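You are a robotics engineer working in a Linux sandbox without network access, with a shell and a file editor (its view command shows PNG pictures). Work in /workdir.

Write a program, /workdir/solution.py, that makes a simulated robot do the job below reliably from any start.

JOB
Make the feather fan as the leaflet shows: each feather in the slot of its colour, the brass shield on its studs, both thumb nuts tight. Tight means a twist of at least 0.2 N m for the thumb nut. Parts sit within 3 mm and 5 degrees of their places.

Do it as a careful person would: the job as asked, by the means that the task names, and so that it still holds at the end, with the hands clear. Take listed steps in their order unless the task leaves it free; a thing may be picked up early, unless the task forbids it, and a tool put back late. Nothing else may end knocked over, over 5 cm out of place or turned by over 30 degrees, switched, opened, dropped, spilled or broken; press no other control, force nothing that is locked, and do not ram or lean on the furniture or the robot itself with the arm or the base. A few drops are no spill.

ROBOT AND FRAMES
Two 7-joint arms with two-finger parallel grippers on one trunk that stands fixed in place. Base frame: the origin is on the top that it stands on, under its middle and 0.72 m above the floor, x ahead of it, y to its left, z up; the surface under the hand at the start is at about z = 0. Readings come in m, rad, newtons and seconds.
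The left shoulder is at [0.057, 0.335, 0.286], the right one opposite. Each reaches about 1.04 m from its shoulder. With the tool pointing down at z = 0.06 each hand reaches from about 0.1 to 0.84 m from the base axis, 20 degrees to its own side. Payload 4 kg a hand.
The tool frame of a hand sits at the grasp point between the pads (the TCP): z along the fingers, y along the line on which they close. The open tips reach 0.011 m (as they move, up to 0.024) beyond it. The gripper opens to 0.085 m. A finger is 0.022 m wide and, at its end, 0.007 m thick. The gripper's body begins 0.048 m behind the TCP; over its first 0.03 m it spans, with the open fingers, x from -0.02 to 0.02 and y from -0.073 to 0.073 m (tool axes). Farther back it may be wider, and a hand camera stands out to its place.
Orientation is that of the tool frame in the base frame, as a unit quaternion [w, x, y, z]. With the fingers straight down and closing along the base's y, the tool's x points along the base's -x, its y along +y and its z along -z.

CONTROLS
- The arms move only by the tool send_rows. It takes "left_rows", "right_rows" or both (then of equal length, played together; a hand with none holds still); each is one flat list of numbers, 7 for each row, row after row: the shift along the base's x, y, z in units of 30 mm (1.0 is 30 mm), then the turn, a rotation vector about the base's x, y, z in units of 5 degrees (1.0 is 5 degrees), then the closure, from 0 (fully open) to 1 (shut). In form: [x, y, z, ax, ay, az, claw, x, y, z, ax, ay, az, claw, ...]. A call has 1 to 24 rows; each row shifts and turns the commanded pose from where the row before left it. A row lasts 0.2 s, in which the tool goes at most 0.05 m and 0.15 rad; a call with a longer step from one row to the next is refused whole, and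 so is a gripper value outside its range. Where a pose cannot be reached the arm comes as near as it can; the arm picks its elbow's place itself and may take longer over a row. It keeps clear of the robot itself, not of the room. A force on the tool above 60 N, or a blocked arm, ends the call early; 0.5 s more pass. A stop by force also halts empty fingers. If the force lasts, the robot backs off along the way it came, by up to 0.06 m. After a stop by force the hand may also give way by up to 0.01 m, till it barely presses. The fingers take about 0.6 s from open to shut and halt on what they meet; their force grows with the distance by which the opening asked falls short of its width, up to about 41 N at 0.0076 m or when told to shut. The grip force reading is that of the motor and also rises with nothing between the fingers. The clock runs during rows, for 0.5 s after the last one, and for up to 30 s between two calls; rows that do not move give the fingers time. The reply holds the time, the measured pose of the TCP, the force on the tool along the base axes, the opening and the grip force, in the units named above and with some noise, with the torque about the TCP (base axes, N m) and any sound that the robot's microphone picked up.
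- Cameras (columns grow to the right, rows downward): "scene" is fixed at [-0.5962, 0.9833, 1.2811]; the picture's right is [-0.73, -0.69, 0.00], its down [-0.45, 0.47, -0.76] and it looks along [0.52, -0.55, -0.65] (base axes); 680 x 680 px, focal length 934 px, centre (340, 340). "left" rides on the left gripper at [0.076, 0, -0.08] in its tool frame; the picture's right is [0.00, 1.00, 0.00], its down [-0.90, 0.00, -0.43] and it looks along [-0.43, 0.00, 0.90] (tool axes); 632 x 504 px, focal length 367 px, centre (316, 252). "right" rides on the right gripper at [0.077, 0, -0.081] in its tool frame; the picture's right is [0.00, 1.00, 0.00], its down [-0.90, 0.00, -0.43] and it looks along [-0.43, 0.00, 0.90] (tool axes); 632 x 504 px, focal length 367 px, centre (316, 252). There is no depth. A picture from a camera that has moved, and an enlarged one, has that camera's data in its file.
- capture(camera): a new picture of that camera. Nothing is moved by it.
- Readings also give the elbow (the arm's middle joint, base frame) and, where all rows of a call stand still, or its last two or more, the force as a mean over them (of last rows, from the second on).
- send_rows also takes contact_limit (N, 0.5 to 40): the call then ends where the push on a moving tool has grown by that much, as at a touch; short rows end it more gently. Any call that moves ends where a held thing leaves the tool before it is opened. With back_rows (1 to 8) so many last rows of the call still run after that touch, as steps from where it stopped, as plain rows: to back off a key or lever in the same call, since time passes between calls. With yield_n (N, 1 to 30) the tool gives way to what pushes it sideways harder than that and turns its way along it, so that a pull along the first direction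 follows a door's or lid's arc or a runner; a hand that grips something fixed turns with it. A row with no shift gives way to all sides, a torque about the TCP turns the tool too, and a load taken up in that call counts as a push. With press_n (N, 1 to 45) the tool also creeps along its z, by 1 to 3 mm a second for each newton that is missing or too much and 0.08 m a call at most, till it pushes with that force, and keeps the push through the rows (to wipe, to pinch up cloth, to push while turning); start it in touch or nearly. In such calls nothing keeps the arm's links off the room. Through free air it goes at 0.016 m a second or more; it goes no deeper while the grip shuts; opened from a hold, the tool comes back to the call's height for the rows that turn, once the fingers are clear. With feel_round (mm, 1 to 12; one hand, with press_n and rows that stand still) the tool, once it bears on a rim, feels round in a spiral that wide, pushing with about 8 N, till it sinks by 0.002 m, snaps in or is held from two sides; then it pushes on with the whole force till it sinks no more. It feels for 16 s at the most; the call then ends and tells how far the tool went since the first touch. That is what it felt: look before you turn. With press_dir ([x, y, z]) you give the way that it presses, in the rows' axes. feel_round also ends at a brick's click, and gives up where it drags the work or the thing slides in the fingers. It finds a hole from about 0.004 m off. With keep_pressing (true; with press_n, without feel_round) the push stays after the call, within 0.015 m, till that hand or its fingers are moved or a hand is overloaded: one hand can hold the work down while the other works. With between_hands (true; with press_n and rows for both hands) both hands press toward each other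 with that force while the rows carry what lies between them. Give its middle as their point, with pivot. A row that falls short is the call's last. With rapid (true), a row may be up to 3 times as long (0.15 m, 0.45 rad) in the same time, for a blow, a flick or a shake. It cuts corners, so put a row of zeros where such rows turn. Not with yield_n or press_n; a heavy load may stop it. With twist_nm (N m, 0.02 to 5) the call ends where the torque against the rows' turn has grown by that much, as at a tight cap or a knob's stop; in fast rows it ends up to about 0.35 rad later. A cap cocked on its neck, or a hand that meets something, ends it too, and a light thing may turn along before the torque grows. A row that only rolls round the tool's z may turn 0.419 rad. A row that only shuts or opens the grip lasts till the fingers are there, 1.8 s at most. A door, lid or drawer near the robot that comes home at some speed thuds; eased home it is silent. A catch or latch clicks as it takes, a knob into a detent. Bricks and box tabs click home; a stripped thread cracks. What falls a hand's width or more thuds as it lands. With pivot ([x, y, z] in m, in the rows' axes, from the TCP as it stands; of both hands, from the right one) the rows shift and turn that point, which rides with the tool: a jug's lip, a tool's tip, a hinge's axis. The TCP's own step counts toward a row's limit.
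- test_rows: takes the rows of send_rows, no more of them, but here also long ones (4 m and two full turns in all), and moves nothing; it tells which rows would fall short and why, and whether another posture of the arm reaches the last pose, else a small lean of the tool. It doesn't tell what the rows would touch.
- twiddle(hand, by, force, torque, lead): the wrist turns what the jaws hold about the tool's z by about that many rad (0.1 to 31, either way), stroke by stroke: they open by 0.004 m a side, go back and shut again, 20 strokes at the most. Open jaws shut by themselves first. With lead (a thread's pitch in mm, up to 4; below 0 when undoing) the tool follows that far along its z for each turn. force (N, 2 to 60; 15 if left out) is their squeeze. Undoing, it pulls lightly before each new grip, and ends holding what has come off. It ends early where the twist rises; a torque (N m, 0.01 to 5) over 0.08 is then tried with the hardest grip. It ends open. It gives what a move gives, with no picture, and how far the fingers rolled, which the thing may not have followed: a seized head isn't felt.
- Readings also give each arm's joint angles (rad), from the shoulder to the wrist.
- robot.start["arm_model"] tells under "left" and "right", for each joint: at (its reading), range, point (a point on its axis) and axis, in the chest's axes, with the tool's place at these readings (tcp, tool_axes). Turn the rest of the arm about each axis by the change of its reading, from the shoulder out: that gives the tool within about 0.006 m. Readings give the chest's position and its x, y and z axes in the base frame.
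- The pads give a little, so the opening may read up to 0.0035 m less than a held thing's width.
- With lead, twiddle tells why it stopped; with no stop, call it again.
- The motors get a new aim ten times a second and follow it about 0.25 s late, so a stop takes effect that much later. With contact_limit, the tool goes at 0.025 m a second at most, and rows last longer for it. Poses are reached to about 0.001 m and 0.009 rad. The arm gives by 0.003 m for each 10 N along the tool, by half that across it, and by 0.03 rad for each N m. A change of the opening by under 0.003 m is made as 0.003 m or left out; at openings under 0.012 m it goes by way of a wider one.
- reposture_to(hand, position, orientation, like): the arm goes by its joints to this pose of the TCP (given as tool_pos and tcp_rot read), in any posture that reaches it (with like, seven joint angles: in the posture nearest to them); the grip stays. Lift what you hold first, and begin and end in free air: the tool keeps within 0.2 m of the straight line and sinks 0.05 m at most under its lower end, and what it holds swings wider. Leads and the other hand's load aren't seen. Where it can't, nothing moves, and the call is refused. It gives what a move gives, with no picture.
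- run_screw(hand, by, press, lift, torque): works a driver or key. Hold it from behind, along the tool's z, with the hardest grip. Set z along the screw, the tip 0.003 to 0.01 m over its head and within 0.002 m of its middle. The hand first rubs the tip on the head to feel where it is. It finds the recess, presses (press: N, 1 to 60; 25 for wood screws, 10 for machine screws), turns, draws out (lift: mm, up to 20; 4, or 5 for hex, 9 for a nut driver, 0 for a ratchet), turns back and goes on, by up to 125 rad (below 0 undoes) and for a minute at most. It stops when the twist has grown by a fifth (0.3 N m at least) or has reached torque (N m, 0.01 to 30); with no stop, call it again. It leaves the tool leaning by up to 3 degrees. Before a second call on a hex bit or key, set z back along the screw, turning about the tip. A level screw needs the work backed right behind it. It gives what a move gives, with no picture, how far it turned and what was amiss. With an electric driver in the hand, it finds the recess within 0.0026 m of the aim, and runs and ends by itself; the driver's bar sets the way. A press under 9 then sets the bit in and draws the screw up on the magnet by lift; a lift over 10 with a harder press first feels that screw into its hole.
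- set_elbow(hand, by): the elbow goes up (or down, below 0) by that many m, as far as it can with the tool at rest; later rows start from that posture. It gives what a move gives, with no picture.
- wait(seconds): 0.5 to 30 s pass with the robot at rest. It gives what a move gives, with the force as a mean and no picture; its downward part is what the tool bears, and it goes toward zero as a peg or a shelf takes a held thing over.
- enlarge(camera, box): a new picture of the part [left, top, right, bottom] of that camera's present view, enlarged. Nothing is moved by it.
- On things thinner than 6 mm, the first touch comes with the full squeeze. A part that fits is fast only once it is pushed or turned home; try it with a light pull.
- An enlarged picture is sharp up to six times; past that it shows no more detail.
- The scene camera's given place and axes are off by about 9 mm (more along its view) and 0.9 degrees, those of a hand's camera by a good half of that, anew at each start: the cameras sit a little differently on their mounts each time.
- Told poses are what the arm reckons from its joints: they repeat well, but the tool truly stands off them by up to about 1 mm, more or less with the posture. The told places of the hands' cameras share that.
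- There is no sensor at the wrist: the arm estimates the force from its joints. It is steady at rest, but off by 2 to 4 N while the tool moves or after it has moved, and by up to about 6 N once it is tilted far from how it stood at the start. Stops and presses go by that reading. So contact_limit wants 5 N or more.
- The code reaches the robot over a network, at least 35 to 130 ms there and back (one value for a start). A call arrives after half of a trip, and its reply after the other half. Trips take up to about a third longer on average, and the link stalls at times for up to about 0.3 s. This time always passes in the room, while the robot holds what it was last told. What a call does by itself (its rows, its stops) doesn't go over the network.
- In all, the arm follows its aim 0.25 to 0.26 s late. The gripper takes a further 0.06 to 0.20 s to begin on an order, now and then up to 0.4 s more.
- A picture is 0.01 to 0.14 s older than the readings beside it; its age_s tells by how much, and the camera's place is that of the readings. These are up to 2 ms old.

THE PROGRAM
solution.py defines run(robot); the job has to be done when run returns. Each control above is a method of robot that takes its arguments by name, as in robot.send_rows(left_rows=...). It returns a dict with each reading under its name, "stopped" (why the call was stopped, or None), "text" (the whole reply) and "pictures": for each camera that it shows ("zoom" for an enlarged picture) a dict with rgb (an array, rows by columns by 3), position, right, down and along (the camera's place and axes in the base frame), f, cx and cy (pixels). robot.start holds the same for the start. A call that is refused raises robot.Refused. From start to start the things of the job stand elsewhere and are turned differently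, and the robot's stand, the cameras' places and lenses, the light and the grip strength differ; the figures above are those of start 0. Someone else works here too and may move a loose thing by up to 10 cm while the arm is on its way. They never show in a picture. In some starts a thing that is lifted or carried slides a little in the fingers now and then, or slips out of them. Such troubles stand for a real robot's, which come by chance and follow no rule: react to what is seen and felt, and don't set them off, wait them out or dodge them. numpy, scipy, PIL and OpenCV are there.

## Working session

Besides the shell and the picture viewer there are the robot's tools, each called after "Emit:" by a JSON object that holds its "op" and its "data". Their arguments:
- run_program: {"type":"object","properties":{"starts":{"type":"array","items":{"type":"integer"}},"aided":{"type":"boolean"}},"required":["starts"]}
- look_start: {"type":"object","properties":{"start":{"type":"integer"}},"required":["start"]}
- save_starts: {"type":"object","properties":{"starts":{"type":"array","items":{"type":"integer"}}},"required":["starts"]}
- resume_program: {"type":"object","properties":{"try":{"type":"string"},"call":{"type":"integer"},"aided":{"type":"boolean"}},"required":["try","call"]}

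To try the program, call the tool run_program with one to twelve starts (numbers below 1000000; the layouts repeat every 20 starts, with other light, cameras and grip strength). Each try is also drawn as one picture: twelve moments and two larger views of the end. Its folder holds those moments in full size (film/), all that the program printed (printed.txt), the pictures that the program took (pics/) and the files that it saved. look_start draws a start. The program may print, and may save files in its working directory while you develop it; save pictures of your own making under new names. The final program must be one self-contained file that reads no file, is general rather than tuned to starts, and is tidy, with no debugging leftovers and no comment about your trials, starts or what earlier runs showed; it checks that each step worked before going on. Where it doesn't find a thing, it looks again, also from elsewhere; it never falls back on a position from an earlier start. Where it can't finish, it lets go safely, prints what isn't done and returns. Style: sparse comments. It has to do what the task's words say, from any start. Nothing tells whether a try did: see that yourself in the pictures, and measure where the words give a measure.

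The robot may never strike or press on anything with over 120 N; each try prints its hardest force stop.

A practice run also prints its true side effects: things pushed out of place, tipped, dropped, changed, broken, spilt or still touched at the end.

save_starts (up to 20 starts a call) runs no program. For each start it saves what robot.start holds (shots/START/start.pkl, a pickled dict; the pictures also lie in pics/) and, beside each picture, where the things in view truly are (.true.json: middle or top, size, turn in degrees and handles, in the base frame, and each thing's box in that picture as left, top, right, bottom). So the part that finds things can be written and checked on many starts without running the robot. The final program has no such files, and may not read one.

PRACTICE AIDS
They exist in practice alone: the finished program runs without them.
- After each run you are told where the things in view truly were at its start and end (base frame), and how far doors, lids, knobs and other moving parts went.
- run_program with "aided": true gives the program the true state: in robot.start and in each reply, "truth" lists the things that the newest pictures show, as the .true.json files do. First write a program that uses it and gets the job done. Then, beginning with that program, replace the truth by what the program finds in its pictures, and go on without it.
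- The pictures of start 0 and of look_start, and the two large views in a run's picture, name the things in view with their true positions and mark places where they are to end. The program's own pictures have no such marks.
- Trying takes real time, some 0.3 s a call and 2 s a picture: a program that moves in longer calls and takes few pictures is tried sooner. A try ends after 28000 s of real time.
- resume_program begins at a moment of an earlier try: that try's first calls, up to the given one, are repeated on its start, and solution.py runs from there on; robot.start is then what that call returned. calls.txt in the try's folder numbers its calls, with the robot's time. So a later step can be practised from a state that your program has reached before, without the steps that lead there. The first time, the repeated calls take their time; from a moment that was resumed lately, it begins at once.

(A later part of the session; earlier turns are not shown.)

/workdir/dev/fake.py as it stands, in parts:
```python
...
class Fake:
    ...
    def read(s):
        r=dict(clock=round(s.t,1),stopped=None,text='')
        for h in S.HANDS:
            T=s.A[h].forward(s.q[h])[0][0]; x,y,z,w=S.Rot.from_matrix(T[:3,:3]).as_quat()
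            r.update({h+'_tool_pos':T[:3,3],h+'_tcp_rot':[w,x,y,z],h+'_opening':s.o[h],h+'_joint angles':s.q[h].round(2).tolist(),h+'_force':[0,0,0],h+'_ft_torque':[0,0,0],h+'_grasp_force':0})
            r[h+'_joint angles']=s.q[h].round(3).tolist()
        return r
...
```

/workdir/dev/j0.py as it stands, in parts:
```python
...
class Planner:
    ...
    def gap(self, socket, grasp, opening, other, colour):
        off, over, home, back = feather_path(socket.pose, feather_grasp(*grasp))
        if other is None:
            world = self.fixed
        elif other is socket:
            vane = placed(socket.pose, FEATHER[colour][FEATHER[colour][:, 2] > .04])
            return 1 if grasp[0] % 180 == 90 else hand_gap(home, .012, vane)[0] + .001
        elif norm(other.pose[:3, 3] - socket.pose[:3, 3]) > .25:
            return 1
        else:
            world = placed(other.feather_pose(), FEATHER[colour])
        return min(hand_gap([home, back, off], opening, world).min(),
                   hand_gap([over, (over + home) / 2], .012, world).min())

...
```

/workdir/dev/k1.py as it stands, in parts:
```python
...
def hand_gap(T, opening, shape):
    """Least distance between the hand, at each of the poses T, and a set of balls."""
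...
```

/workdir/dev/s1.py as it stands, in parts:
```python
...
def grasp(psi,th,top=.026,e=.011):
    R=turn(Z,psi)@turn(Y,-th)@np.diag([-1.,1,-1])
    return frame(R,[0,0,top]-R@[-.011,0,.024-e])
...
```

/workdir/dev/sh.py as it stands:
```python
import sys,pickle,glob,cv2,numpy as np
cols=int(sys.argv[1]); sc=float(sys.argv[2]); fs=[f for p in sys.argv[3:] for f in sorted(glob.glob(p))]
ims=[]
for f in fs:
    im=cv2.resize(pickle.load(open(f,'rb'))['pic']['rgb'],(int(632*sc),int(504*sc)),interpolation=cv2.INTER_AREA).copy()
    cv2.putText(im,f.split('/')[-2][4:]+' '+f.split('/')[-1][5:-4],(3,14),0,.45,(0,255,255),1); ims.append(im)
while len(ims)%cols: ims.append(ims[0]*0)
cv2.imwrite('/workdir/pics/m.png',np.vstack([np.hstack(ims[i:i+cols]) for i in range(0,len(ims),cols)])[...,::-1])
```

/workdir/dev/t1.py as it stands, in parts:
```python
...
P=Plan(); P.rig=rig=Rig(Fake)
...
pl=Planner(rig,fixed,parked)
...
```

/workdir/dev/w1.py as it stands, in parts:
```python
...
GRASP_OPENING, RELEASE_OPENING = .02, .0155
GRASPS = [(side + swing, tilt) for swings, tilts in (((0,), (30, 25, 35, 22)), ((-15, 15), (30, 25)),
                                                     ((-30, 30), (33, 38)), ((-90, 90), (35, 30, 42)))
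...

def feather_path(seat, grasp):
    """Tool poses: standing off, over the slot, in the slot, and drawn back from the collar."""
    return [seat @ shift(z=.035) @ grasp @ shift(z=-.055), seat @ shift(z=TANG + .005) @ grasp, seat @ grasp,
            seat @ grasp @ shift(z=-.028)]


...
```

Emit:
{"op": "run_program", "data": {"starts": [1,4,5,6], "aided": true}}

```text
start 1: the program ran to its end; ended at 96 s after 64 calls; force stops 0; side effects: mantel brown1 is still touched; picture: runs/015_start1/film.png
truly, at the start (base frame, m): marble fan foot middle [0.31, 0.085, 0.045], turned -90.0 degrees; red feather middle [0.3, 0.389, 0.098], turned -90.0 degrees; green feather middle [0.38, 0.419, 0.098], turned -90.0 degrees; brown feather middle [0.3, 0.265, 0.098], turned -90.0 degrees; brown feather middle [0.38, 0.295, 0.098], turned -90.0 degrees; green feather middle [0.38, 0.357, 0.098], turned -90.0 degrees; red feather middle [0.3, 0.327, 0.098], turned -90.0 degrees; yellow feather middle [0.38, -0.265, 0.076], turned -90.0 degrees; blue feather middle [0.3, -0.235, 0.076], turned -90.0 degrees; white feather middle [0.38, -0.327, 0.076], turned -90.0 degrees; blue feather middle [0.3, -0.359, 0.076], turned -90.0 degrees; yellow feather middle [0.3, -0.297, 0.076], turned -90.0 degrees; brass shield middle [0.215, -0.29, 0.044], turned -90.0 degrees; thumb nut middle [0.215, 0.27, 0.016], turned -90.0 degrees; thumb nut middle [0.215, 0.34, 0.016], turned -90.0 degrees; feather fan leaflet middle [0.606, -0.312, 0.133], turned -90.0 degrees
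truly, at the end (base frame, m): marble fan foot middle [0.31, 0.085, 0.045], turned -90.0 degrees; red feather middle [0.3, 0.389, 0.098], turned -90.0 degrees; green feather middle [0.38, 0.419, 0.098], turned -90.0 degrees; brown feather middle [0.3, 0.265, 0.098], turned -90.0 degrees; brown feather middle [0.362, 0.06, 0.171], turned -75.0 degrees; green feather middle [0.38, 0.357, 0.098], turned -90.0 degrees; red feather middle [0.3, 0.327, 0.098], turned -90.0 degrees; yellow feather middle [0.38, -0.265, 0.076], turned -90.0 degrees; blue feather middle [0.3, -0.235, 0.076], turned -90.0 degrees; white feather middle [0.38, -0.327, 0.076], turned -90.0 degrees; blue feather middle [0.3, -0.359, 0.076], turned -90.0 degrees; yellow feather middle [0.3, -0.297, 0.076], turned -90.0 degrees; brass shield middle [0.215, -0.29, 0.044], turned -90.0 degrees; thumb nut middle [0.215, 0.27, 0.016], turned -90.0 degrees; thumb nut middle [0.215, 0.34, 0.016], turned -90.0 degrees; feather board middle [0.33, 0.0, 0.016], turned -90.0 degrees
56] [-0.   0.   0.4] F [1.7, 0.8, 0.4] M [0.07, 0.27, -0.01] open 0.012 42.7 None
   lift d=[-0.3 -3.  -0.9] yaw -91.0 tilt 2 0.012
go left [0.55, 0.785, -0.007, 1.194, -0.161, 1.681, -0.567] 62.7 -> 65.3 
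   off  d=[-1.3 -1.9  1. ] yaw -76.0 tilt 9 0.0116
   over d=[-0.7 -2.5  0.6] yaw -75.0 tilt 9 0.0116
  in 0 0 u=19.3 t 69.8 p [0.3757 0.0677 0.1313] err [ 0.     -1.8127 19.1319] [-0.1  0.2  0.2] F [1.0, -0.4, 0.0] M [0.27, 0.23, -0.12] open 0.0116 42.6 stopped in row 8 (left hand): the force on the tool changed by as much as was asked; the commanded pose now lies on the row's line, as far along as the tool got
  in -2 0 u=19.5 t 73.8 p [0.374  0.067  0.1314] err [ 0.3    -2.5127 19.2319] [ 0.   0.2 -0.2] F [1.0, 0.7, 1.2] M [0.11, 0.2, -0.11] open 0.0116 42.8 stopped in row 8 (left hand): the force on the tool changed by as much as was asked; the commanded pose now lies on the row's line, as far along as the tool got
  in 2 0 u=19.6 t 77.9 p [0.3778 0.0662 0.1315] err [ 0.1    -3.3127 19.3319] [-0.  -0.   0.1] F [1.6, 0.0, 0.7] M [0.08, 0.51, -0.04] open 0.0116 42.8 stopped in row 8 (left hand): the force on the tool changed by as much as was asked; the commanded pose now lies on the row's line, as far along as the tool got
  in 0 2 u=16.6 t 83.0 p [0.3765 0.0687 0.1289] err [ 0.8    -2.7932 16.4536] [-0.1 -0.1 -0.5] F [1.7, 0.1, 1.7] M [0.05, 0.21, 0.13] open 0.0116 42.5 stopped in row 3 (left hand): the force on the tool changed by as much as was asked; the commanded pose now lies on the row's line, as far along as the tool got
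  in 0 -2 u=17.8 t 87.3 p [0.3759 0.0657 0.1296] err [ 0.2    -1.8322 17.7103] [0.1 0.1 0.1] F [0.0, 1.2, 0.5] M [0.25, 0.08, -0.1] open 0.0116 42.3 stopped in row 8 (left hand): the force on the tool changed by as much as was asked; the commanded pose now lies on the row's line, as far along as the tool got
  in -4 0 u=19.4 t 91.1 p [0.3727 0.0674 0.1314] err [ 1.     -2.1127 19.2319] [0.1 0.1 0.1] F [0.2, 0.3, 0.3] M [0.18, 0.12, -0.09] open 0.0116 42.5 stopped in row 7 (left hand): the force on the tool changed by as much as was asked; the commanded pose now lies on the row's line, as far along as the tool got
  in 4 0 u=19.6 t 95.0 p [0.3795 0.0667 0.1316] err [-0.2    -2.8127 19.4319] [-0.3 -0.1  0.1] F [2.3, 0.6, 1.2] M [0.13, 0.4, -0.05] open 0.0116 42.9 stopped in row 7 (left hand): the force on the tool changed by as much as was asked; the commanded pose now lies on the row's line, as far along as the tool got
FAILED

start 4: the program ran to its end; ended at 94 s after 64 calls; force stops 0; side effects: mantel brown1 is still touched; picture: runs/015_start4/film.png
truly, at the start (base frame, m): marble fan foot middle [0.31, 0.085, 0.045], turned -90.0 degrees; red feather middle [0.3, 0.389, 0.098], turned -90.0 degrees; green feather middle [0.38, 0.419, 0.098], turned -90.0 degrees; brown feather middle [0.3, 0.265, 0.098], turned -90.0 degrees; brown feather middle [0.38, 0.295, 0.098], turned -90.0 degrees; green feather middle [0.38, 0.357, 0.098], turned -90.0 degrees; red feather middle [0.3, 0.327, 0.098], turned -90.0 degrees; yellow feather middle [0.38, -0.265, 0.076], turned -90.0 degrees; blue feather middle [0.3, -0.235, 0.076], turned -90.0 degrees; white feather middle [0.38, -0.327, 0.076], turned -90.0 degrees; blue feather middle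 [0.3, -0.359, 0.076], turned -90.0 degrees; yellow feather middle [0.3, -0.297, 0.076], turned -90.0 degrees; brass shield middle [0.215, -0.29, 0.044], turned -90.0 degrees; thumb nut middle [0.215, 0.27, 0.016], turned -90.0 degrees; thumb nut middle [0.215, 0.34, 0.016], turned -90.0 degrees; blue duster middle [0.587, 0.42, 0.018], its own corners [[0.578, 0.432, 0.001], [0.553, 0.339, 0.001], [0.671, 0.401, 0.001], [0.606, 0.533, 0.001]], 28% lying open
truly, at the end (base frame, m): marble fan foot middle [0.31, 0.085, 0.045], turned -90.0 degrees; red feather middle [0.3, 0.389, 0.098], turned -90.0 degrees; green feather middle [0.38, 0.419, 0.098], turned -90.0 degrees; brown feather middle [0.3, 0.265, 0.098], turned -90.0 degrees; brown feather middle [0.362, 0.061, 0.171], turned -79.0 degrees; green feather middle [0.38, 0.357, 0.098], turned -90.0 degrees; red feather middle [0.3, 0.327, 0.098], turned -90.0 degrees; yellow feather middle [0.38, -0.265, 0.076], turned -90.0 degrees; blue feather middle [0.3, -0.235, 0.076], turned -90.0 degrees; white feather middle [0.38, -0.327, 0.076], turned -90.0 degrees; blue feather middle [0.3, -0.359, 0.076], turned -90.0 degrees; yellow feather middle [0.3, -0.297, 0.076], turned -90.0 degrees; brass shield middle [0.215, -0.29, 0.044], turned -90.0 degrees; thumb nut middle [0.215, 0.27, 0.016], turned -90.0 degrees; thumb nut middle [0.215, 0.34, 0.016], turned -90.0 degrees; feather board middle [0.33, 0.0, 0.016], turned -90.0 degrees
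.  0.1] F [1.7, 0.9, 0.9] M [-0.11, 0.45, -0.15] open 0.012 21.1 None
   lift d=[-0.3 -1.  -0.9] yaw -91.0 tilt 1 0.012
go left [0.548, 0.785, -0.01, 1.192, -0.155, 1.681, -0.572] 60.6 -> 63.3 
   off  d=[ 0.3 -1.4 -0.4] yaw -90.0 tilt 9 0.012
   over d=[-0.7 -1.8  0.5] yaw -80.0 tilt 9 0.0115
  in 0 0 u=16.4 t 68.9 p [0.3751 0.0667 0.1278] err [-0.3    -2.7972 16.24  ] [-0.1 -0.1 -0.2] F [1.4, 0.8, 0.9] M [-0.13, 0.39, 0.02] open 0.0115 21.8 stopped in row 3 (left hand): the force on the tool changed by as much as was asked; the commanded pose now lies on the row's line, as far along as the tool got
  in -2 0 u=19.5 t 72.7 p [0.3737 0.0671 0.1309] err [ 0.3    -2.3972 19.34  ] [-0.1 -0.  -0.2] F [0.2, 1.6, -0.6] M [-0.26, 0.35, 0.03] open 0.0115 21.8 stopped in row 8 (left hand): the force on the tool changed by as much as was asked; the commanded pose now lies on the row's line, as far along as the tool got
  in 2 0 u=19.5 t 76.4 p [0.3775 0.0667 0.1308] err [ 0.1    -2.7972 19.24  ] [-0.1  0.1  0.4] F [0.0, -0.7, 0.9] M [-0.06, 0.2, -0.14] open 0.0115 22.0 stopped in row 8 (left hand): the force on the tool changed by as much as was asked; the commanded pose now lies on the row's line, as far along as the tool got
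  in 0 2 u=16.0 t 81.3 p [0.375  0.0689 0.1277] err [-0.4    -2.5777 15.8617] [ 0.  -0.1 -0.3] F [0.1, -0.3, 0.0] M [-0.06, 0.32, -0.02] open 0.0115 21.6 stopped in row 3 (left hand): the force on the tool changed by as much as was asked; the commanded pose now lies on the row's line, as far along as the tool got
  in 0 -2 u=17.6 t 85.7 p [0.3757 0.0657 0.1288] err [ 0.3    -1.8167 17.5183] [0.2 0.1 0.2] F [0.4, -0.2, -0.9] M [-0.08, 0.38, -0.07] open 0.0115 21.6 stopped in row 9 (left hand): the force on the tool changed by as much as was asked; the commanded pose now lies on the row's line, as far along as the tool got
  in -4 0 u=19.5 t 89.5 p [0.3715 0.0667 0.1309] err [ 0.1    -2.7972 19.34  ] [ 0.1 -0.1 -0.2] F [0.9, 0.3, 0.7] M [-0.1, 0.34, -0.09] open 0.0115 22.3 stopped in row 8 (left hand): the force on the tool changed by as much as was asked; the commanded pose now lies on the row's line, as far along as the tool got
  in 4 0 u=19.6 t 93.5 p [0.3795 0.0671 0.131 ] err [ 0.1    -2.3972 19.44  ] [-0.1  0.1  0.2] F [1.1, 1.1, 0.3] M [-0.15, 0.44, 0.04] open 0.0115 21.4 stopped in row 8 (left hand): the force on the tool changed by as much as was asked; the commanded pose now lies on the row's line, as far along as the tool got
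FAILED

start 5: the program ran to its end; ended at 356 s after 199 calls; force stops 0; side effects: mantel yellow0 is still touched; picture: runs/015_start5/film.png
truly, at the start (base frame, m): marble fan foot middle [0.31, 0.085, 0.045], turned -90.0 degrees; red feather middle [0.3, 0.389, 0.098], turned -90.0 degrees; green feather middle [0.38, 0.419, 0.098], turned -90.0 degrees; brown feather middle [0.3, 0.265, 0.098], turned -90.0 degrees; brown feather middle [0.38, 0.295, 0.098], turned -90.0 degrees; green feather middle [0.38, 0.357, 0.098], turned -90.0 degrees; red feather middle [0.3, 0.327, 0.098], turned -90.0 degrees; yellow feather middle [0.38, -0.265, 0.076], turned -90.0 degrees; blue feather middle [0.3, -0.235, 0.076], turned -90.0 degrees; white feather middle [0.38, -0.327, 0.076], turned -90.0 degrees; blue feather middle [0.3, -0.359, 0.076], turned -90.0 degrees; yellow feather middle [0.3, -0.297, 0.076], turned -90.0 degrees; brass shield middle [0.215, -0.29, 0.044], turned -90.0 degrees; thumb nut middle [0.215, 0.27, 0.016], turned -90.0 degrees; thumb nut middle [0.215, 0.34, 0.016], turned -90.0 degrees; feather fan leaflet middle [0.595, -0.3, 0.133], turned -90.0 degrees
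truly, at the end (base frame, m): marble fan foot middle [0.31, 0.085, 0.045], turned -90.0 degrees; red feather middle [0.363, 0.179, 0.111], turned -90.0 degrees; green feather middle [0.359, 0.024, 0.132], turned -90.0 degrees; brown feather middle [0.356, 0.109, 0.144], turned -90.0 degrees; brown feather middle [0.357, 0.061, 0.144], turned -90.0 degrees; green feather middle [0.359, 0.146, 0.132], turned -90.0 degrees; red feather middle [0.363, -0.009, 0.111], turned -90.0 degrees; yellow feather middle [0.334, 0.161, 0.128], turned -103.0 degrees; blue feather middle [0.3, -0.235, 0.076], turned -90.0 degrees; white feather middle [0.38, -0.327, 0.076], turned -90.0 degrees; blue feather middle [0.3, -0.359, 0.076], turned -90.0 degrees; yellow feather middle [0.3, -0.297, 0.076], turned -90.0 degrees; brass shield middle [0.215, -0.29, 0.044], turned -90.0 degrees; thumb nut middle [0.215, 0.27, 0.016], turned -90.0 degrees; thumb nut middle [0.215, 0.34, 0.016], turned -90.0 degrees; feather board middle [0.33, 0.0, 0.016], turned -90.0 degrees
, 1.8] M [-0.14, 0.16, -0.01] open 0.012 43.7 None
   lift d=[ 0.7  0.2 -1.5] yaw -90.0 tilt 0 0.012
go right [1.428, 0.756, 0.007, 1.314, 0.546, 1.278, 2.173] 316.3 -> 320.4 
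   off  d=[ 0.1 -0.8 -1. ] yaw -90.0 tilt 32 0.012
   over d=[-0.1  0.1 -0.9] yaw -90.0 tilt 32 0.012
  in 0 0 u=13.7 t 326.4 p [0.3139 0.1408 0.1115] err [-0.8     7.4622 11.4806] [ 0.4  0.1 -0. ] F [1.3, 0.0, -0.4] M [0.04, 0.16, -0.01] open 0.012 44.0 stopped in row 4 (right hand): the force on the tool changed by as much as was asked; the commanded pose now lies on the row's line, as far along as the tool got
  in -2 0 u=17.0 t 331.8 p [0.3137 0.1423 0.1144] err [ 1.      8.9622 14.3806] [ 0.  -0.1  0.2] F [1.0, 2.1, 1.0] M [-0.06, -0.11, -0.03] open 0.0116 44.0 stopped in row 3 (right hand): the force on the tool changed by as much as was asked; the commanded pose now lies on the row's line, as far along as the tool got
  in 2 0 u=20.4 t 335.9 p [0.3167 0.1441 0.1172] err [ 0.     10.7622 17.1806] [ 0.1 -0.2  0.2] F [0.2, -0.1, -0.5] M [-0.03, 0.0, -0.01] open 0.0116 43.9 stopped in row 8 (right hand): the force on the tool changed by as much as was asked; the commanded pose now lies on the row's line, as far along as the tool got
  in 0 2 u=17.0 t 341.3 p [0.3149 0.1441 0.1132] err [ 0.2     9.0661 14.2405] [ 0.2 -0.1  0.5] F [0.3, 0.2, 0.1] M [0.0, -0.03, -0.01] open 0.0116 43.9 stopped in row 4 (right hand): the force on the tool changed by as much as was asked; the commanded pose now lies on the row's line, as far along as the tool got
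  in 0 -2 u=16.8 t 346.7 p [0.3147 0.142  0.1143] err [ 0.     10.3583 13.2208] [ 0.6 -0.2  0. ] F [0.5, 0.2, 0.3] M [0.19, 0.04, 0.1] open 0.0116 43.9 stopped in row 4 (right hand): the force on the tool changed by as much as was asked; the commanded pose now lies on the row's line, as far along as the tool got
  in -4 0 u=20.3 t 350.9 p [0.3109 0.1447 0.117 ] err [ 0.2    11.3622 16.9806] [-0.1  0.5  0.1] F [0.4, 0.1, -0.4] M [0.12, -0.03, -0.05] open 0.0116 43.9 stopped in row 8 (right hand): the force on the tool changed by as much as was asked; the commanded pose now lies on the row's line, as far along as the tool got
  in 4 0 u=20.2 t 355.1 p [0.3193 0.144  0.1173] err [ 0.6    10.6622 17.2806] [ 0.3  0.2 -0.4] F [-0.4, -1.0, -0.2] M [0.18, -0.15, 0.01] open 0.0116 43.5 stopped in row 8 (right hand): the force on the tool changed by as much as was asked; the commanded pose now lies on the row's line, as far along as the tool got
FAILED

start 6: the program ran to its end; ended at 580 s after 293 calls; force stops 0; side effects: none; picture: runs/015_start6/film.png
truly, at the start (base frame, m): marble fan foot middle [0.31, 0.085, 0.045], turned -90.0 degrees; red feather middle [0.3, 0.389, 0.098], turned -90.0 degrees; green feather middle [0.38, 0.419, 0.098], turned -90.0 degrees; brown feather middle [0.3, 0.265, 0.098], turned -90.0 degrees; brown feather middle [0.38, 0.295, 0.098], turned -90.0 degrees; green feather middle [0.38, 0.357, 0.098], turned -90.0 degrees; red feather middle [0.3, 0.327, 0.098], turned -90.0 degrees; yellow feather middle [0.38, -0.265, 0.076], turned -90.0 degrees; blue feather middle [0.3, -0.235, 0.076], turned -90.0 degrees; white feather middle [0.38, -0.327, 0.076], turned -90.0 degrees; blue feather middle [0.3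, -0.359, 0.076], turned -90.0 degrees; yellow feather middle [0.3, -0.297, 0.076], turned -90.0 degrees; brass shield middle [0.215, -0.29, 0.044], turned -90.0 degrees; thumb nut middle [0.215, 0.27, 0.016], turned -90.0 degrees; thumb nut middle [0.215, 0.34, 0.016], turned -90.0 degrees; feather fan leaflet middle [0.595, -0.3, 0.133], turned -90.0 degrees
truly, at the end (base frame, m): marble fan foot middle [0.31, 0.085, 0.045], turned -90.0 degrees; red feather middle [0.362, 0.179, 0.111], turned -90.0 degrees; green feather middle [0.362, 0.024, 0.132], turned -90.0 degrees; brown feather middle [0.358, 0.109, 0.144], turned -90.0 degrees; brown feather middle [0.358, 0.061, 0.144], turned -90.0 degrees; green feather middle [0.359, 0.146, 0.132], turned -90.0 degrees; red feather middle [0.363, -0.009, 0.111], turned -90.0 degrees; yellow feather middle [0.332, 0.15, 0.104], turned -90.0 degrees; blue feather middle [0.331, 0.121, 0.119], turned -90.0 degrees; white feather middle [0.329, 0.088, 0.124], turned -90.0 degrees; blue feather middle [0.332, 0.049, 0.119], turned -90.0 degrees; yellow feather middle [0.33, 0.02, 0.104], turned -90.0 degrees; brass shield middle [0.215, -0.29, 0.044], turned -90.0 degrees; thumb nut middle [0.215, 0.27, 0.016], turned -90.0 degrees; thumb nut middle [0.215, 0.34, 0.016], turned -90.0 degrees; blue duster middle [0.587, 0.42, 0.018], its own corners [[0.578, 0.432, 0.001], [0.553, 0.339, 0.001], [0.671, 0.401, 0.001], [0.606, 0.533, 0.001]], 28% lying open
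   off  d=[ 1.4 -1.  -0.1] yaw -90.0 tilt 2 0.012
   over d=[ 0.2 -1.2  0.1] yaw -90.0 tilt 1 0.012
  in 0 0 u=-0.4 t 501.3 p [ 0.3803 -0.2484  0.0616] err [ 0.1 -0.  -0.4] [-0.1  0.1 -0. ] F [-2.1, 1.1, 1.9] M [-0.01, -0.11, 0.19] open 0.012 21.6 None
   done 0 d=[0. 0. 0.] yaw -90.0 tilt 0
## blue [ 0.38  -0.265] -> -16 left (0, 30) real 789
go left [1.281, 0.894, -0.183, 1.141, 0.74, 1.131, 1.417] 506.9 -> 514.0 
   rack d=[0. 0. 0.] yaw -90.0 tilt 0
  grip t 518.1 p [ 0.364  -0.2651  0.063 ] err [ 0.5263 -0.1    -0.1244] [ 0.2 -0.3  0.1] F [-0.9, -1.1, 1.7] M [-0.11, 0.19, -0.02] open 0.012 21.2 None
   lift d=[0.  0.3 0. ] yaw -90.0 tilt 1 0.012
go left [1.351, 0.396, -0.037, 1.986, 0.684, 1.047, 1.391] 521.3 -> 526.5 
   off  d=[-0.1  0.8 -0. ] yaw -90.0 tilt 15 0.012
   over d=[ 0.7  0.9 -0.5] yaw -90.0 tilt 15 0.012
  in 0 0 u=-0.4 t 533.0 p [0.3131 0.0553 0.1078] err [-0.1    -0.5241 -0.5855] [ 0.2  0.1 -0.3] F [-0.2, -2.5, 2.1] M [0.14, 0.42, 0.17] open 0.012 21.7 None
   done -16 d=[ 2.8 -3.7 -0.9] yaw -90.0 tilt 20
   done -32 d=[ 0.8 -3.7 -1.8] yaw -90.0 tilt 36
## white [ 0.38  -0.327] -> 0 left (0, 25) real 841
go left [1.347, 1.063, 0.01, 0.7, 0.433, 1.306, 1.702] 539.0 -> 544.5 
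   rack d=[0. 0. 0.] yaw -90.0 tilt 0
  grip t 549.0 p [ 0.3627 -0.3264  0.0646] err [-1.414   0.6     0.0605] [-0.4 -0.2  0. ] F [-1.6, -1.7, 1.7] M [0.09, 0.04, 0.04] open 0.012 21.9 None
   lift d=[ 1.2  1.6 -0.4] yaw -90.0 tilt 2 0.012
go left [0.332, 0.211, -0.967, 2.241, 0.846, 0.838, 1.264] 552.9 -> 560.3 
   off  d=[0.3 1.3 0. ] yaw -90.0 tilt 2 0.012
   over d=[0.8 1.1 0.2] yaw -90.0 tilt 2 0.012
  in 0 0 u=-0.6 t 566.9 p [0.3116 0.086  0.1135] err [-0.3  0.4 -0.6] [-0.4 -0.1 -0.2] F [1.7, -3.0, 1.4] M [0.19, 0.36, 0.08] open 0.012 21.3 None
   done 0 d=[-0.2  3.  -1.5] yaw -90.0 tilt 3
   done -16 d=[ 2.8 -3.7 -0.9] yaw -90.0 tilt 20
   done 16 d=[ 1.8  3.7 -0.9] yaw -90.0 tilt 20
go left [-0.576, 0.297, 0.384, 1.513, -0.356, 1.719, -0.592] 571.1 -> 579.8 
END -40 d=[ 3.8 -5.2 -0.9] yaw -90.0 tilt 44
END -24 d=[ 2.8 -4.9 -2. ] yaw -90.0 tilt 28
END -8 d=[-1.2 -4.7 -2. ] yaw -90.0 tilt 11
END 8 d=[-1.2  4.7 -2. ] yaw -90.0 tilt 11
END 24 d=[-0.2  4.9 -2. ] yaw -90.0 tilt 27
END 40 d=[ 2.8  5.2 -0.9] yaw -90.0 tilt 44
END -32 d=[ 0.8 -3.7 -1.8] yaw -90.0 tilt 36
END -16 d=[ 2.8 -3.7 -0.9] yaw -90.0 tilt 20
END 0 d=[-0.2  3.  -1.5] yaw -90.0 tilt 3
END 16 d=[ 1.8  3.7 -0.9] yaw -90.0 tilt 20
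END 32 d=[ 2.8  3.7 -1.8] yaw -90.0 tilt 36
real 906.6249353885651
```

```bash
cd /workdir; for s in 1 4 5 6; do echo == $s; grep -E "^##|lift|off |over|rack" runs/015_start$s/printed.txt | cut -c1-110; grep -c "in " runs/015_start$s/printed.txt; done; ls -la runs/015_start*/printed.txt
```

```text
== 1
## brown [0.38  0.295] -> -8 left (180, 30) real 63
   rack d=[ 0.   0.  -0.5] yaw -90.0 tilt 0
   lift d=[-0.3 -3.  -0.9] yaw -91.0 tilt 2 0.012
   off  d=[-1.3 -1.9  1. ] yaw -76.0 tilt 9 0.0116
   over d=[-0.7 -2.5  0.6] yaw -75.0 tilt 9 0.0116
7
== 4
## brown [0.38  0.295] -> -8 left (180, 30) real 60
   rack d=[ 0.   0.  -0.5] yaw -90.0 tilt 0
   lift d=[-0.3 -1.  -0.9] yaw -91.0 tilt 1 0.012
   off  d=[ 0.3 -1.4 -0.4] yaw -90.0 tilt 9 0.012
   over d=[-0.7 -1.8  0.5] yaw -80.0 tilt 9 0.0115
7
== 5
## brown [0.38  0.295] -> -8 left (180, 30) real 70
   rack d=[ 0.   0.  -0.5] yaw -90.0 tilt 0
   lift d=[ 0.9 -0.2 -0.2] yaw -90.0 tilt 1 0.0123
   off  d=[0.3 0.1 0.3] yaw -90.0 tilt 8 0.0123
   over d=[ 1.1 -0.4  0.1] yaw -90.0 tilt 8 0.0123
## green [0.38  0.357] -> 24 left (180, 30) real 116
   rack d=[ 0.   0.  -0.5] yaw -90.0 tilt 0
   lift d=[-0.1 -0.7  0. ] yaw -90.0 tilt 0 0.012
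   off  d=[ 0.  -0.5 -0.7] yaw -90.0 tilt 24 0.012
   over d=[ 0.3 -0.3 -0.2] yaw -90.0 tilt 24 0.012
## brown [0.3   0.265] -> 8 left (180, 30) real 156
   rack d=[ 0.   0.  -0.5] yaw -90.0 tilt 0
   lift d=[-0.3  1.2 -0.6] yaw -90.0 tilt 1 0.012
   off  d=[-0.5  0.7  0. ] yaw -90.0 tilt 8 0.012
   over d=[-1.2  1.1  0.2] yaw -90.0 tilt 8 0.012
## green [0.38  0.419] -> -24 right (90, 35) real 203
   rack d=[ 0.   0.  -0.5] yaw -90.0 tilt 0
   lift d=[ 1.  -0.8 -0.6] yaw -90.0 tilt 0 0.012
   off  d=[1.1 0.  0.4] yaw -90.0 tilt 24 0.012
   over d=[ 1.1 -0.3  0.2] yaw -90.0 tilt 24 0.012
## red [0.3   0.327] -> -40 right (150, 33) real 272
   rack d=[ 0.   0.  -0.5] yaw -90.0 tilt 0
   lift d=[-0.4  0.8 -0.9] yaw -90.0 tilt 1 0.012
   off  d=[-0.3  0.3  0.3] yaw -90.0 tilt 40 0.012
   over d=[0.2 0.7 0.2] yaw -90.0 tilt 40 0.012
## red [0.3   0.389] -> 40 left (210, 33) real 339
   rack d=[ 0.   0.  -0.5] yaw -90.0 tilt 0
   lift d=[-0.4  0.  -0.7] yaw -90.0 tilt 1 0.012
   off  d=[-1.  -0.3 -1.1] yaw -90.0 tilt 40 0.012
   over d=[-0.   0.1 -0.2] yaw -90.0 tilt 40 0.012
## yellow [ 0.38  -0.265] -> [0.38  0.357] left (-90, 35) real 397
   rack d=[0. 0. 0.] yaw -90.0 tilt 0
   lift d=[-1.3 -0.2 -1.3] yaw -90.0 tilt 1 0.012
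   off  d=[-1.  -0.5 -0.2] yaw -90.0 tilt 1 0.012
   over d=[-0.9  0.4 -0.1] yaw -90.0 tilt 1 0.012
## yellow [0.38  0.357] -> 32 right (30, 33) real 465
   rack d=[0. 0. 0.] yaw -90.0 tilt 0
   lift d=[ 0.7  0.2 -1.5] yaw -90.0 tilt 0 0.012
   off  d=[ 0.1 -0.8 -1. ] yaw -90.0 tilt 32 0.012
   over d=[-0.1  0.1 -0.9] yaw -90.0 tilt 32 0.012
14
== 6
## brown [0.38  0.295] -> -8 left (180, 30) real 70
   rack d=[ 0.   0.  -0.5] yaw -90.0 tilt 0
   lift d=[ 0.8  0.4 -0.8] yaw -90.0 tilt 1 0.0125
   off  d=[ 0.4  0.2 -0.3] yaw -90.0 tilt 8 0.0125
   over d=[ 0.5  0.2 -0.6] yaw -90.0 tilt 8 0.0125
## green [0.38  0.357] -> 24 left (180, 30) real 118
   rack d=[ 0.   0.  -0.5] yaw -90.0 tilt 0
   lift d=[-0.8 -1.5 -0.6] yaw -90.0 tilt 2 0.012
   off  d=[-1.3 -0.9  0.1] yaw -90.0 tilt 23 0.012
   over d=[-0.9 -1.   0.1] yaw -90.0 tilt 23 0.012
## brown [0.3   0.265] -> 8 left (180, 30) real 162
   rack d=[ 0.   0.  -0.5] yaw -90.0 tilt 0
   lift d=[-0.2  0.1 -0.4] yaw -90.0 tilt 0 0.012
   off  d=[-0.5  0.4 -0.8] yaw -90.0 tilt 8 0.012
   over d=[-0.1  0.5 -0.3] yaw -90.0 tilt 8 0.012
## green [0.38  0.419] -> -24 right (90, 35) real 206
   rack d=[ 0.   0.  -0.5] yaw -90.0 tilt 0
   lift d=[ 2.3 -0.1 -0.9] yaw -90.0 tilt 1 0.012
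   off  d=[ 1.9 -0.3 -0.8] yaw -90.0 tilt 25 0.012
   over d=[ 1.2 -0.8 -0.6] yaw -90.0 tilt 25 0.012
## red [0.3   0.327] -> -40 right (150, 33) real 279
   rack d=[ 0.   0.  -0.5] yaw -90.0 tilt 0
   lift d=[ 1.   0.6 -0.9] yaw -90.0 tilt 1 0.012
   off  d=[ 0.8  0.4 -0.4] yaw -90.0 tilt 39 0.012
   over d=[ 0.7 -0.  -0.6] yaw -90.0 tilt 40 0.012
## red [0.3   0.389] -> 40 left (210, 33) real 348
   rack d=[ 0.   0.  -0.5] yaw -90.0 tilt 0
   lift d=[-0.4  1.  -0.1] yaw -90.0 tilt 0 0.012
   off  d=[ 0.1  0.2 -0.7] yaw -89.0 tilt 40 0.012
   over d=[-0.1  0.6 -0.7] yaw -89.0 tilt 40 0.012
## yellow [ 0.38  -0.265] -> [0.38  0.357] left (-90, 35) real 408
   rack d=[0. 0. 0.] yaw -90.0 tilt 0
   lift d=[-0.  -0.6 -0.8] yaw -90.0 tilt 0 0.012
   off  d=[-0.7 -1.  -0. ] yaw -90.0 tilt 0 0.012
   over d=[-0.2 -1.  -0. ] yaw -90.0 tilt 0 0.012
## yellow [0.38  0.357] -> 32 right (30, 33) real 474
   rack d=[0. 0. 0.] yaw -90.0 tilt 0
   lift d=[0.8 0.1 0.2] yaw -90.0 tilt 1 0.012
   off  d=[ 0.5 -0.3  0.9] yaw -90.0 tilt 32 0.012
   over d=[ 0.4 -0.9  0.6] yaw -90.0 tilt 33 0.012
## blue [ 0.3   -0.235] -> [0.38  0.357] left (180, 22) real 537
   rack d=[0. 0. 0.] yaw -90.0 tilt 0
   lift d=[-0.6  0.9 -0.6] yaw -89.0 tilt 1 0.012
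   off  d=[-0.9  0.4 -0.3] yaw -89.0 tilt 1 0.012
   over d=[-0.3  0.3 -0.4] yaw -89.0 tilt 1 0.012
## blue [0.38  0.357] -> 16 right (15, 25) real 604
   rack d=[0. 0. 0.] yaw -90.0 tilt 0
   lift d=[0.5 0.6 0.5] yaw -89.0 tilt 0 0.0115
   off  d=[-0.1  0.9  0.2] yaw -89.0 tilt 16 0.0115
   over d=[ 0.8  0.8 -0.4] yaw -89.0 tilt 16 0.0115
## yellow [ 0.3   -0.297] -> -32 left (-30, 33) real 668
   rack d=[0. 0. 0.] yaw -90.0 tilt 0
   lift d=[ 0.4 -0.9  0. ] yaw -90.0 tilt 1 0.012
   off  d=[-0.3 -1.2 -0.2] yaw -90.0 tilt 33 0.012
   over d=[ 0.2 -1.1  0.3] yaw -90.0 tilt 33 0.012
## blue [ 0.3   -0.359] -> [ 0.38  -0.265] left (-90, 35) real 735
   rack d=[0. 0. 0.] yaw -90.0 tilt 0
   lift d=[ 0.9 -0.5 -0.3] yaw -90.0 tilt 1 0.012
   off  d=[ 1.4 -1.  -0.1] yaw -90.0 tilt 2 0.012
   over d=[ 0.2 -1.2  0.1] yaw -90.0 tilt 1 0.012
## blue [ 0.38  -0.265] -> -16 left (0, 30) real 789
   rack d=[0. 0. 0.] yaw -90.0 tilt 0
   lift d=[0.  0.3 0. ] yaw -90.0 tilt 1 0.012
   off  d=[-0.1  0.8 -0. ] yaw -90.0 tilt 15 0.012
   over d=[ 0.7  0.9 -0.5] yaw -90.0 tilt 15 0.012
## white [ 0.38  -0.327] -> 0 left (0, 25) real 841
   rack d=[0. 0. 0.] yaw -90.0 tilt 0
   lift d=[ 1.2  1.6 -0.4] yaw -90.0 tilt 2 0.012
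   off  d=[0.3 1.3 0. ] yaw -90.0 tilt 2 0.012
   over d=[0.8 1.1 0.2] yaw -90.0 tilt 2 0.012
14
-rw-r--r-- 1 agent agent  3608 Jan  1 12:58 runs/015_start1/printed.txt
-rw-r--r-- 1 agent agent  3620 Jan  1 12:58 runs/015_start4/printed.txt
-rw-r--r-- 1 agent agent  9356 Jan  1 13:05 runs/015_start5/printed.txt
-rw-r--r-- 1 agent agent 12842 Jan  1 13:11 runs/015_start6/printed.txt
```

View /workdir/runs/015_start6/film.png

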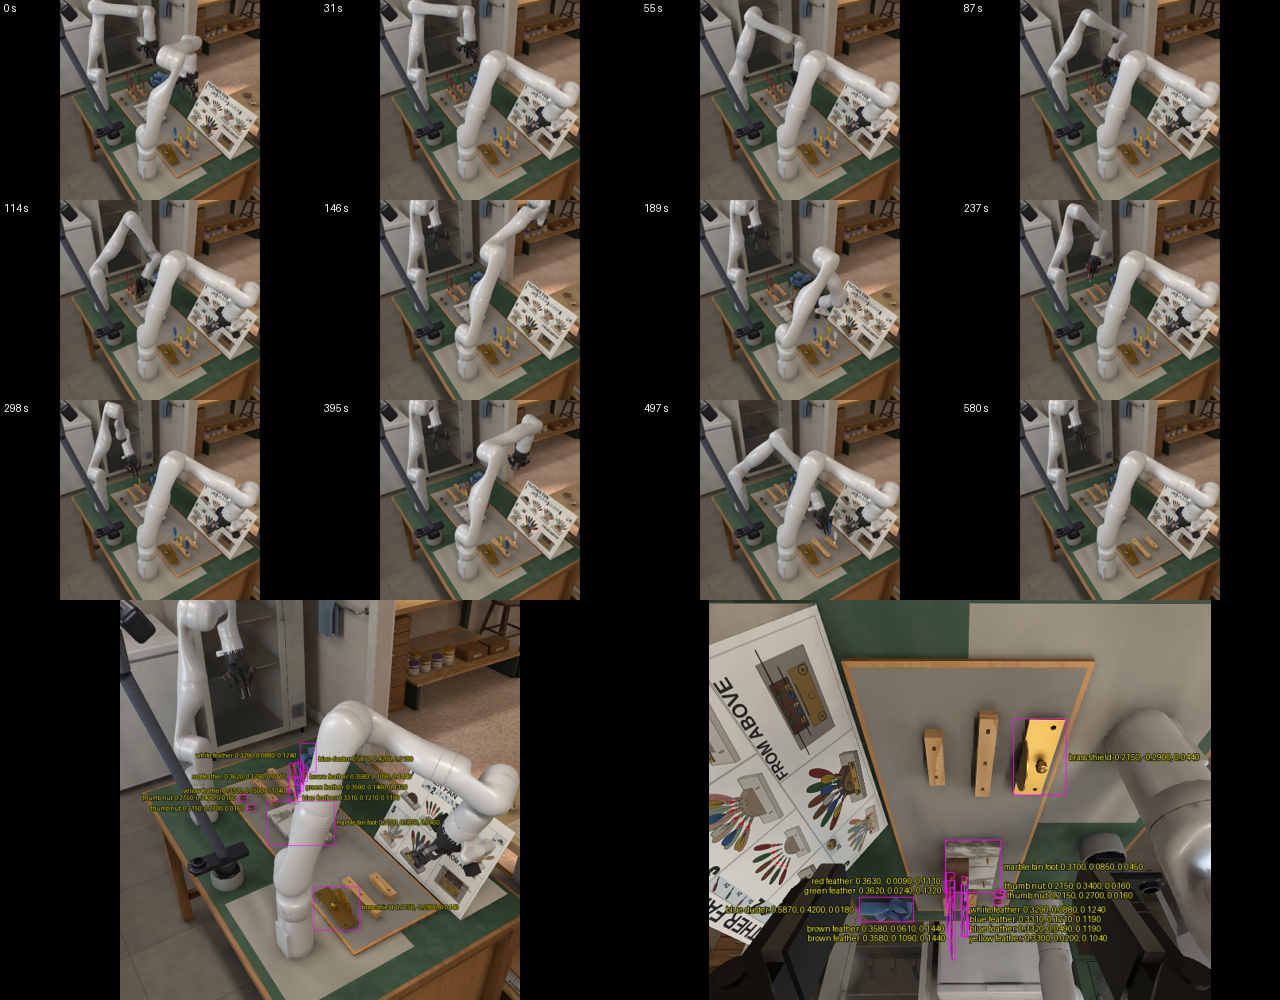

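```bash
cd /workdir; ls runs/015_start1/*.pkl | head -40; python dev/sh.py 3 0.66 'runs/015_start1/shot_01[1-6]*' 
```

```text
runs/015_start1/shot_000_survey_right.pkl
runs/015_start1/shot_001_survey_right.pkl
runs/015_start1/shot_002_cal_right.pkl
runs/015_start1/shot_003_cal_right.pkl
runs/015_start1/shot_004_cal_right.pkl
runs/015_start1/shot_005_survey_left.pkl
runs/015_start1/shot_006_survey_left.pkl
runs/015_start1/shot_007_cal_left.pkl
runs/015_start1/shot_008_cal_left.pkl
runs/015_start1/shot_009_cal_left.pkl
runs/015_start1/shot_010_cal_left.pkl
runs/015_start1/shot_011_pick.pkl
runs/015_start1/shot_012_lift.pkl
runs/015_start1/shot_013_side.pkl
runs/015_start1/shot_014_over.pkl
runs/015_start1/shot_015_miss.pkl
runs/015_start1/shot_016_miss.pkl
runs/015_start1/shot_017_miss.pkl
runs/015_start1/shot_018_miss.pkl
runs/015_start1/shot_019_miss.pkl
runs/015_start1/shot_020_miss.pkl
runs/015_start1/shot_021_miss.pkl
runs/015_start1/shot_022_fail.pkl
```

View /workdir/pics/m.png

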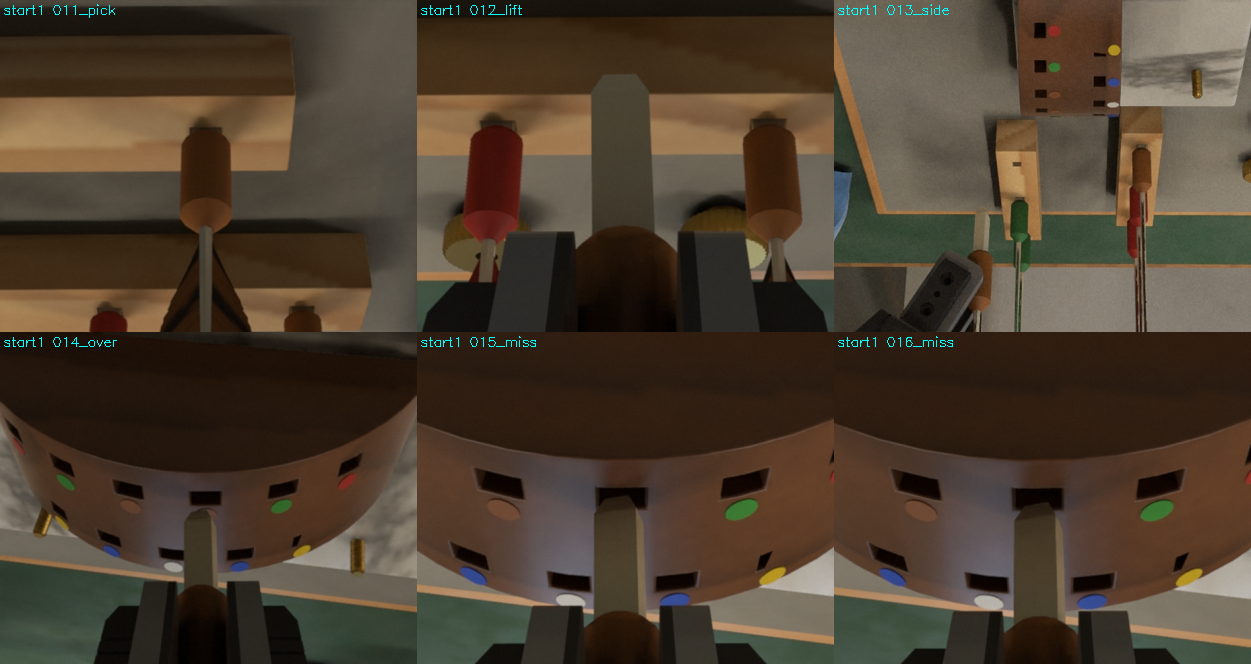

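```bash
cd /workdir/dev; cat t1.py t3.py
```

```text
import os; os.environ['OMP_NUM_THREADS']='1';os.environ['OPENBLAS_NUM_THREADS']='1'
exec(open('k1.py').read()+open('w1.py').read()+open('j0.py').read())
import pickle,time
np.set_printoptions(precision=3,suppress=True,linewidth=200)
class Fake:
    start=pickle.load(open('../shots/2/start.pkl','rb'))
class Plan: pass
P=Plan(); P.rig=rig=Rig(Fake)
P.foot=shift(.31,.085); P.shield=shift(.209,-.29,.02); P.nuts=[shift(.215,y,.022) for y in (.27,.34)]
P.holes=[Socket(shift(x,y,RACK),holds=c) for x,y,c in [(.3,.265,'brown'),(.3,.327,'red'),(.3,.389,'red'),(.38,.295,'brown'),(.38,.357,'green'),(.38,.419,'green'),(.3,-.235,'blue'),(.3,-.297,'yellow'),(.3,-.359,'blue'),(.38,-.265,'yellow'),(.38,-.327,'white')]]
P.rows=[[Socket(P.foot@on_arch(x,a),c,a) for a,c in r.items()] for x,r in ROWS]
P.backdrop=np.vstack([rod((.53+.17*t,-.6,.265*t),(.53+.17*t,.6,.265*t),.025,36) for t in np.linspace(0,1,10)])

parked={}
fixed=np.vstack([MAST,P.backdrop]+[placed(T,s) for T,s in [(P.foot,FOOT_SHAPE),(P.shield,SHIELD_SHAPE)]+[(n,NUT_SHAPE) for n in P.nuts]+[(s.pose,RACK_SHAPE) for s in P.holes]])
for h in HANDS:
    T=shift(.34,.52*SIDE[h],.34)@pointing(-90*SIDE[h],25)
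    q,m=rig.postures(h,[T],fixed); el=rig.arms[h].forward(q)[1][:,3,2]
    parked[h]=q[np.argmax(m*3+2*el-.1*np.abs(q[:,[0,2]]).sum(1))]; print(parked[h])
pl=Planner(rig,fixed,parked)
if __name__=='__main__':
  for row in P.rows:
    t=time.time(); moves=pl.plan(P.holes,row,sum(P.rows,[])); print('%.1fs'%(time.time()-t),pl.gap.cache_info(),pl.reach.cache_info())
    for s,d,h,g in moves:
        print(s.holds,s.pose[:2,3],'->',d.angle if d.colour else d.pose[:2,3],h,g,pl.best_grasp(s,d,{k:k.holds for k in P.holes+sum(P.rows,[]) if k.holds})[0])
        d.holds,s.holds=s.holds,None
import os; os.environ['OMP_NUM_THREADS']='1';os.environ['OPENBLAS_NUM_THREADS']='1'
exec(''.join(open(f).read() for f in ('k1.py','w1.py','j0.py','x0.py')))
class Fake:
    start=pickle.load(open('../shots/2/start.pkl','rb'))
P=Exp(Fake); rig=P.rig
for s in P.holes: s.holds=None
for s in sum(P.rows,[]): s.holds=s.colour
def mark(h,path,opening,W):
    g=hand_gap(path,opening,W).min()
    m=rig.postures(h,path,np.vstack([W,rig.body(OTHER[h],P.parked[OTHER[h]])]))[1].max(initial=0)
    return '%3.0f/%.1f'%(g*1000,m)
S=P.shield; P.shield=None; W=P.world(); D=P.foot@shift(-.032,0,MARBLE)
for tilt in (0,4,8,12,16,20):
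    s=''
    for hd in (-45,-30,-15,0,15):
        G=shift(z=.009)@pointing(hd,tilt)@shift(z=-.0235)
        s+=' | '+mark('left',[shift(z=.09)@S@G,S@G],.03,np.vstack([W,placed(S,SHIELD_SHAPE[SHIELD_SHAPE[:,0]>.03])]))+' '+mark('left',[shift(-.03,0,.07)@D@G,shift(z=.021)@D@G,D@G],.03,W)
    print(tilt,s)
P.shield=D; N=P.nuts; P.nuts=[]; W=P.world()
for tilt in (0,6,12,18,25):
    for k in (0,1):
        T=P.foot@shift(*STUDS[k][:2],MARBLE+.016); s=''
        G=lambda hd:shift(z=-.0075)@pointing(hd,tilt)@shift(z=-.023)
        for hd in range(-90,91,15):
            s+=' '+mark('right',[shift(z=.012)@T@G(hd),T@G(hd)],.034,W)
        print(tilt,k,s,'pick',[mark('right',[shift(z=.08)@N[k]@G(hd),N[k]@G(hd)],.04,W) for hd in (0,30,60)])
```

```bash
cd /workdir/dev; python - <<'E'
s=open('w1.py').read()
a=s.index('GRASPS = '); b=s.index('def feather_path')
s=s[:a]+'''GRASPS = [(heading, tilt) for headings, tilts in (((-15, 15, 165, 195), (30, 25, 35, 22)),
                                                  ((-105, -75, 75, 105), (35, 30, 42)),
                                                  ((-45, 45, 135, 225), (35, 40, 45)))
          for tilt in tilts for heading in headings]


'''+s[b:]
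open('w1.py','w').write(s)
s=open('j0.py').read()
s=s.replace("return 1 if grasp[0] % 180 == 90 else hand_gap(home, .012, vane)[0] + .001","return hand_gap(home, .0116, vane)[0] + .001")
open('j0.py','w').write(s)
E
cat > t4.py <<'E'
exec(open('t1.py').read().split("if __name__")[0])
for c,s in (('red',P.holes[1]),('blue',P.holes[6])):
  for hd in (0,15,30,45,60,75,90):
    print(c,hd,[round(1000*pl.gap(s,(hd,t),0,s,c),1) for t in (22,25,30,35,40,45,50)])
E
python t4.py; python t1.py
```

```text
[-0.793  0.285  0.086  1.507 -0.299  1.691 -0.676]
[-0.792  0.286  0.087  1.507 -0.299  1.691 -0.676]
red 0 [np.float64(-2.7), np.float64(0.7), np.float64(8.0), np.float64(9.3), np.float64(10.4), np.float64(11.5), np.float64(12.5)]
red 15 [np.float64(-5.5), np.float64(-2.2), np.float64(6.0), np.float64(7.6), np.float64(8.9), np.float64(10.1), np.float64(11.2)]
red 30 [np.float64(-7.1), np.float64(-3.8), np.float64(2.3), np.float64(6.0), np.float64(7.4), np.float64(8.7), np.float64(10.0)]
red 45 [np.float64(-9.5), np.float64(-6.7), np.float64(-0.5), np.float64(4.3), np.float64(6.1), np.float64(7.6), np.float64(8.9)]
red 60 [np.float64(-11.4), np.float64(-8.9), np.float64(-2.6), np.float64(2.4), np.float64(5.5), np.float64(6.9), np.float64(8.3)]
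red 75 [np.float64(-11.4), np.float64(-10.3), np.float64(-3.7), np.float64(1.3), np.float64(4.5), np.float64(7.1), np.float64(8.4)]
red 90 [np.float64(-11.8), np.float64(-10.8), np.float64(-3.9), np.float64(1.0), np.float64(4.1), np.float64(7.3), np.float64(9.3)]
blue 0 [np.float64(5.0), np.float64(6.7), np.float64(8.0), np.float64(9.3), np.float64(10.4), np.float64(11.5), np.float64(12.5)]
blue 15 [np.float64(1.3), np.float64(2.9), np.float64(5.8), np.float64(7.2), np.float64(8.5), np.float64(9.7), np.float64(10.9)]
blue 30 [np.float64(-0.8), np.float64(0.0), np.float64(2.1), np.float64(5.2), np.float64(6.7), np.float64(8.0), np.float64(9.4)]
blue 45 [np.float64(-3.8), np.float64(-1.6), np.float64(-0.8), np.float64(2.2), np.float64(5.1), np.float64(6.6), np.float64(8.1)]
blue 60 [np.float64(-6.1), np.float64(-3.8), np.float64(-2.0), np.float64(0.1), np.float64(3.2), np.float64(5.6), np.float64(7.1)]
blue 75 [np.float64(-4.5), np.float64(-4.5), np.float64(-2.8), np.float64(-1.2), np.float64(2.0), np.float64(5.1), np.float64(7.2)]
blue 90 [np.float64(-0.5), np.float64(-0.5), np.float64(-0.5), np.float64(-0.5), np.float64(1.6), np.float64(4.7), np.float64(6.8)]
[-0.793  0.285  0.086  1.507 -0.299  1.691 -0.676]
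[-0.792  0.286  0.087  1.507 -0.299  1.691 -0.676]
10.0s CacheInfo(hits=487298, misses=7206, maxsize=None, currsize=7206) CacheInfo(hits=16887, misses=363, maxsize=None, currsize=363)
red [0.3   0.389] -> -40 left (-75, 42) 0.25
green [0.38  0.357] -> -24 left (195, 30) 0.17076794661726089
brown [0.38  0.295] -> -8 left (195, 30) 0.03
brown [0.3   0.265] -> 8 left (195, 30) 0.03
green [0.38  0.419] -> 24 left (-105, 42) 0.24
red [0.3   0.327] -> 40 left (195, 30) 3.1736190232240453
11.9s CacheInfo(hits=1762235, misses=18575, maxsize=None, currsize=18575) CacheInfo(hits=76040, misses=809, maxsize=None, currsize=809)
yellow [ 0.38  -0.265] -> [0.38  0.419] left (-105, 42) 0.24
yellow [0.38  0.419] -> 32 right (45, 35) 0.29
blue [ 0.3   -0.235] -> [0.38  0.357] left (195, 30) 0.03
blue [0.38  0.357] -> 16 right (15, 25) 0.05
yellow [ 0.3   -0.297] -> -32 left (-15, 22) 0.37549144381017513
white [ 0.38  -0.327] -> [ 0.38  -0.265] right (165, 30) 0.02
white [ 0.38  -0.265] -> 0 left (15, 25) 0.05
blue [ 0.3   -0.359] -> [0.3   0.265] left (-105, 42) 0.24
blue [0.3   0.265] -> -16 right (15, 35) 3.7116429833002575
```

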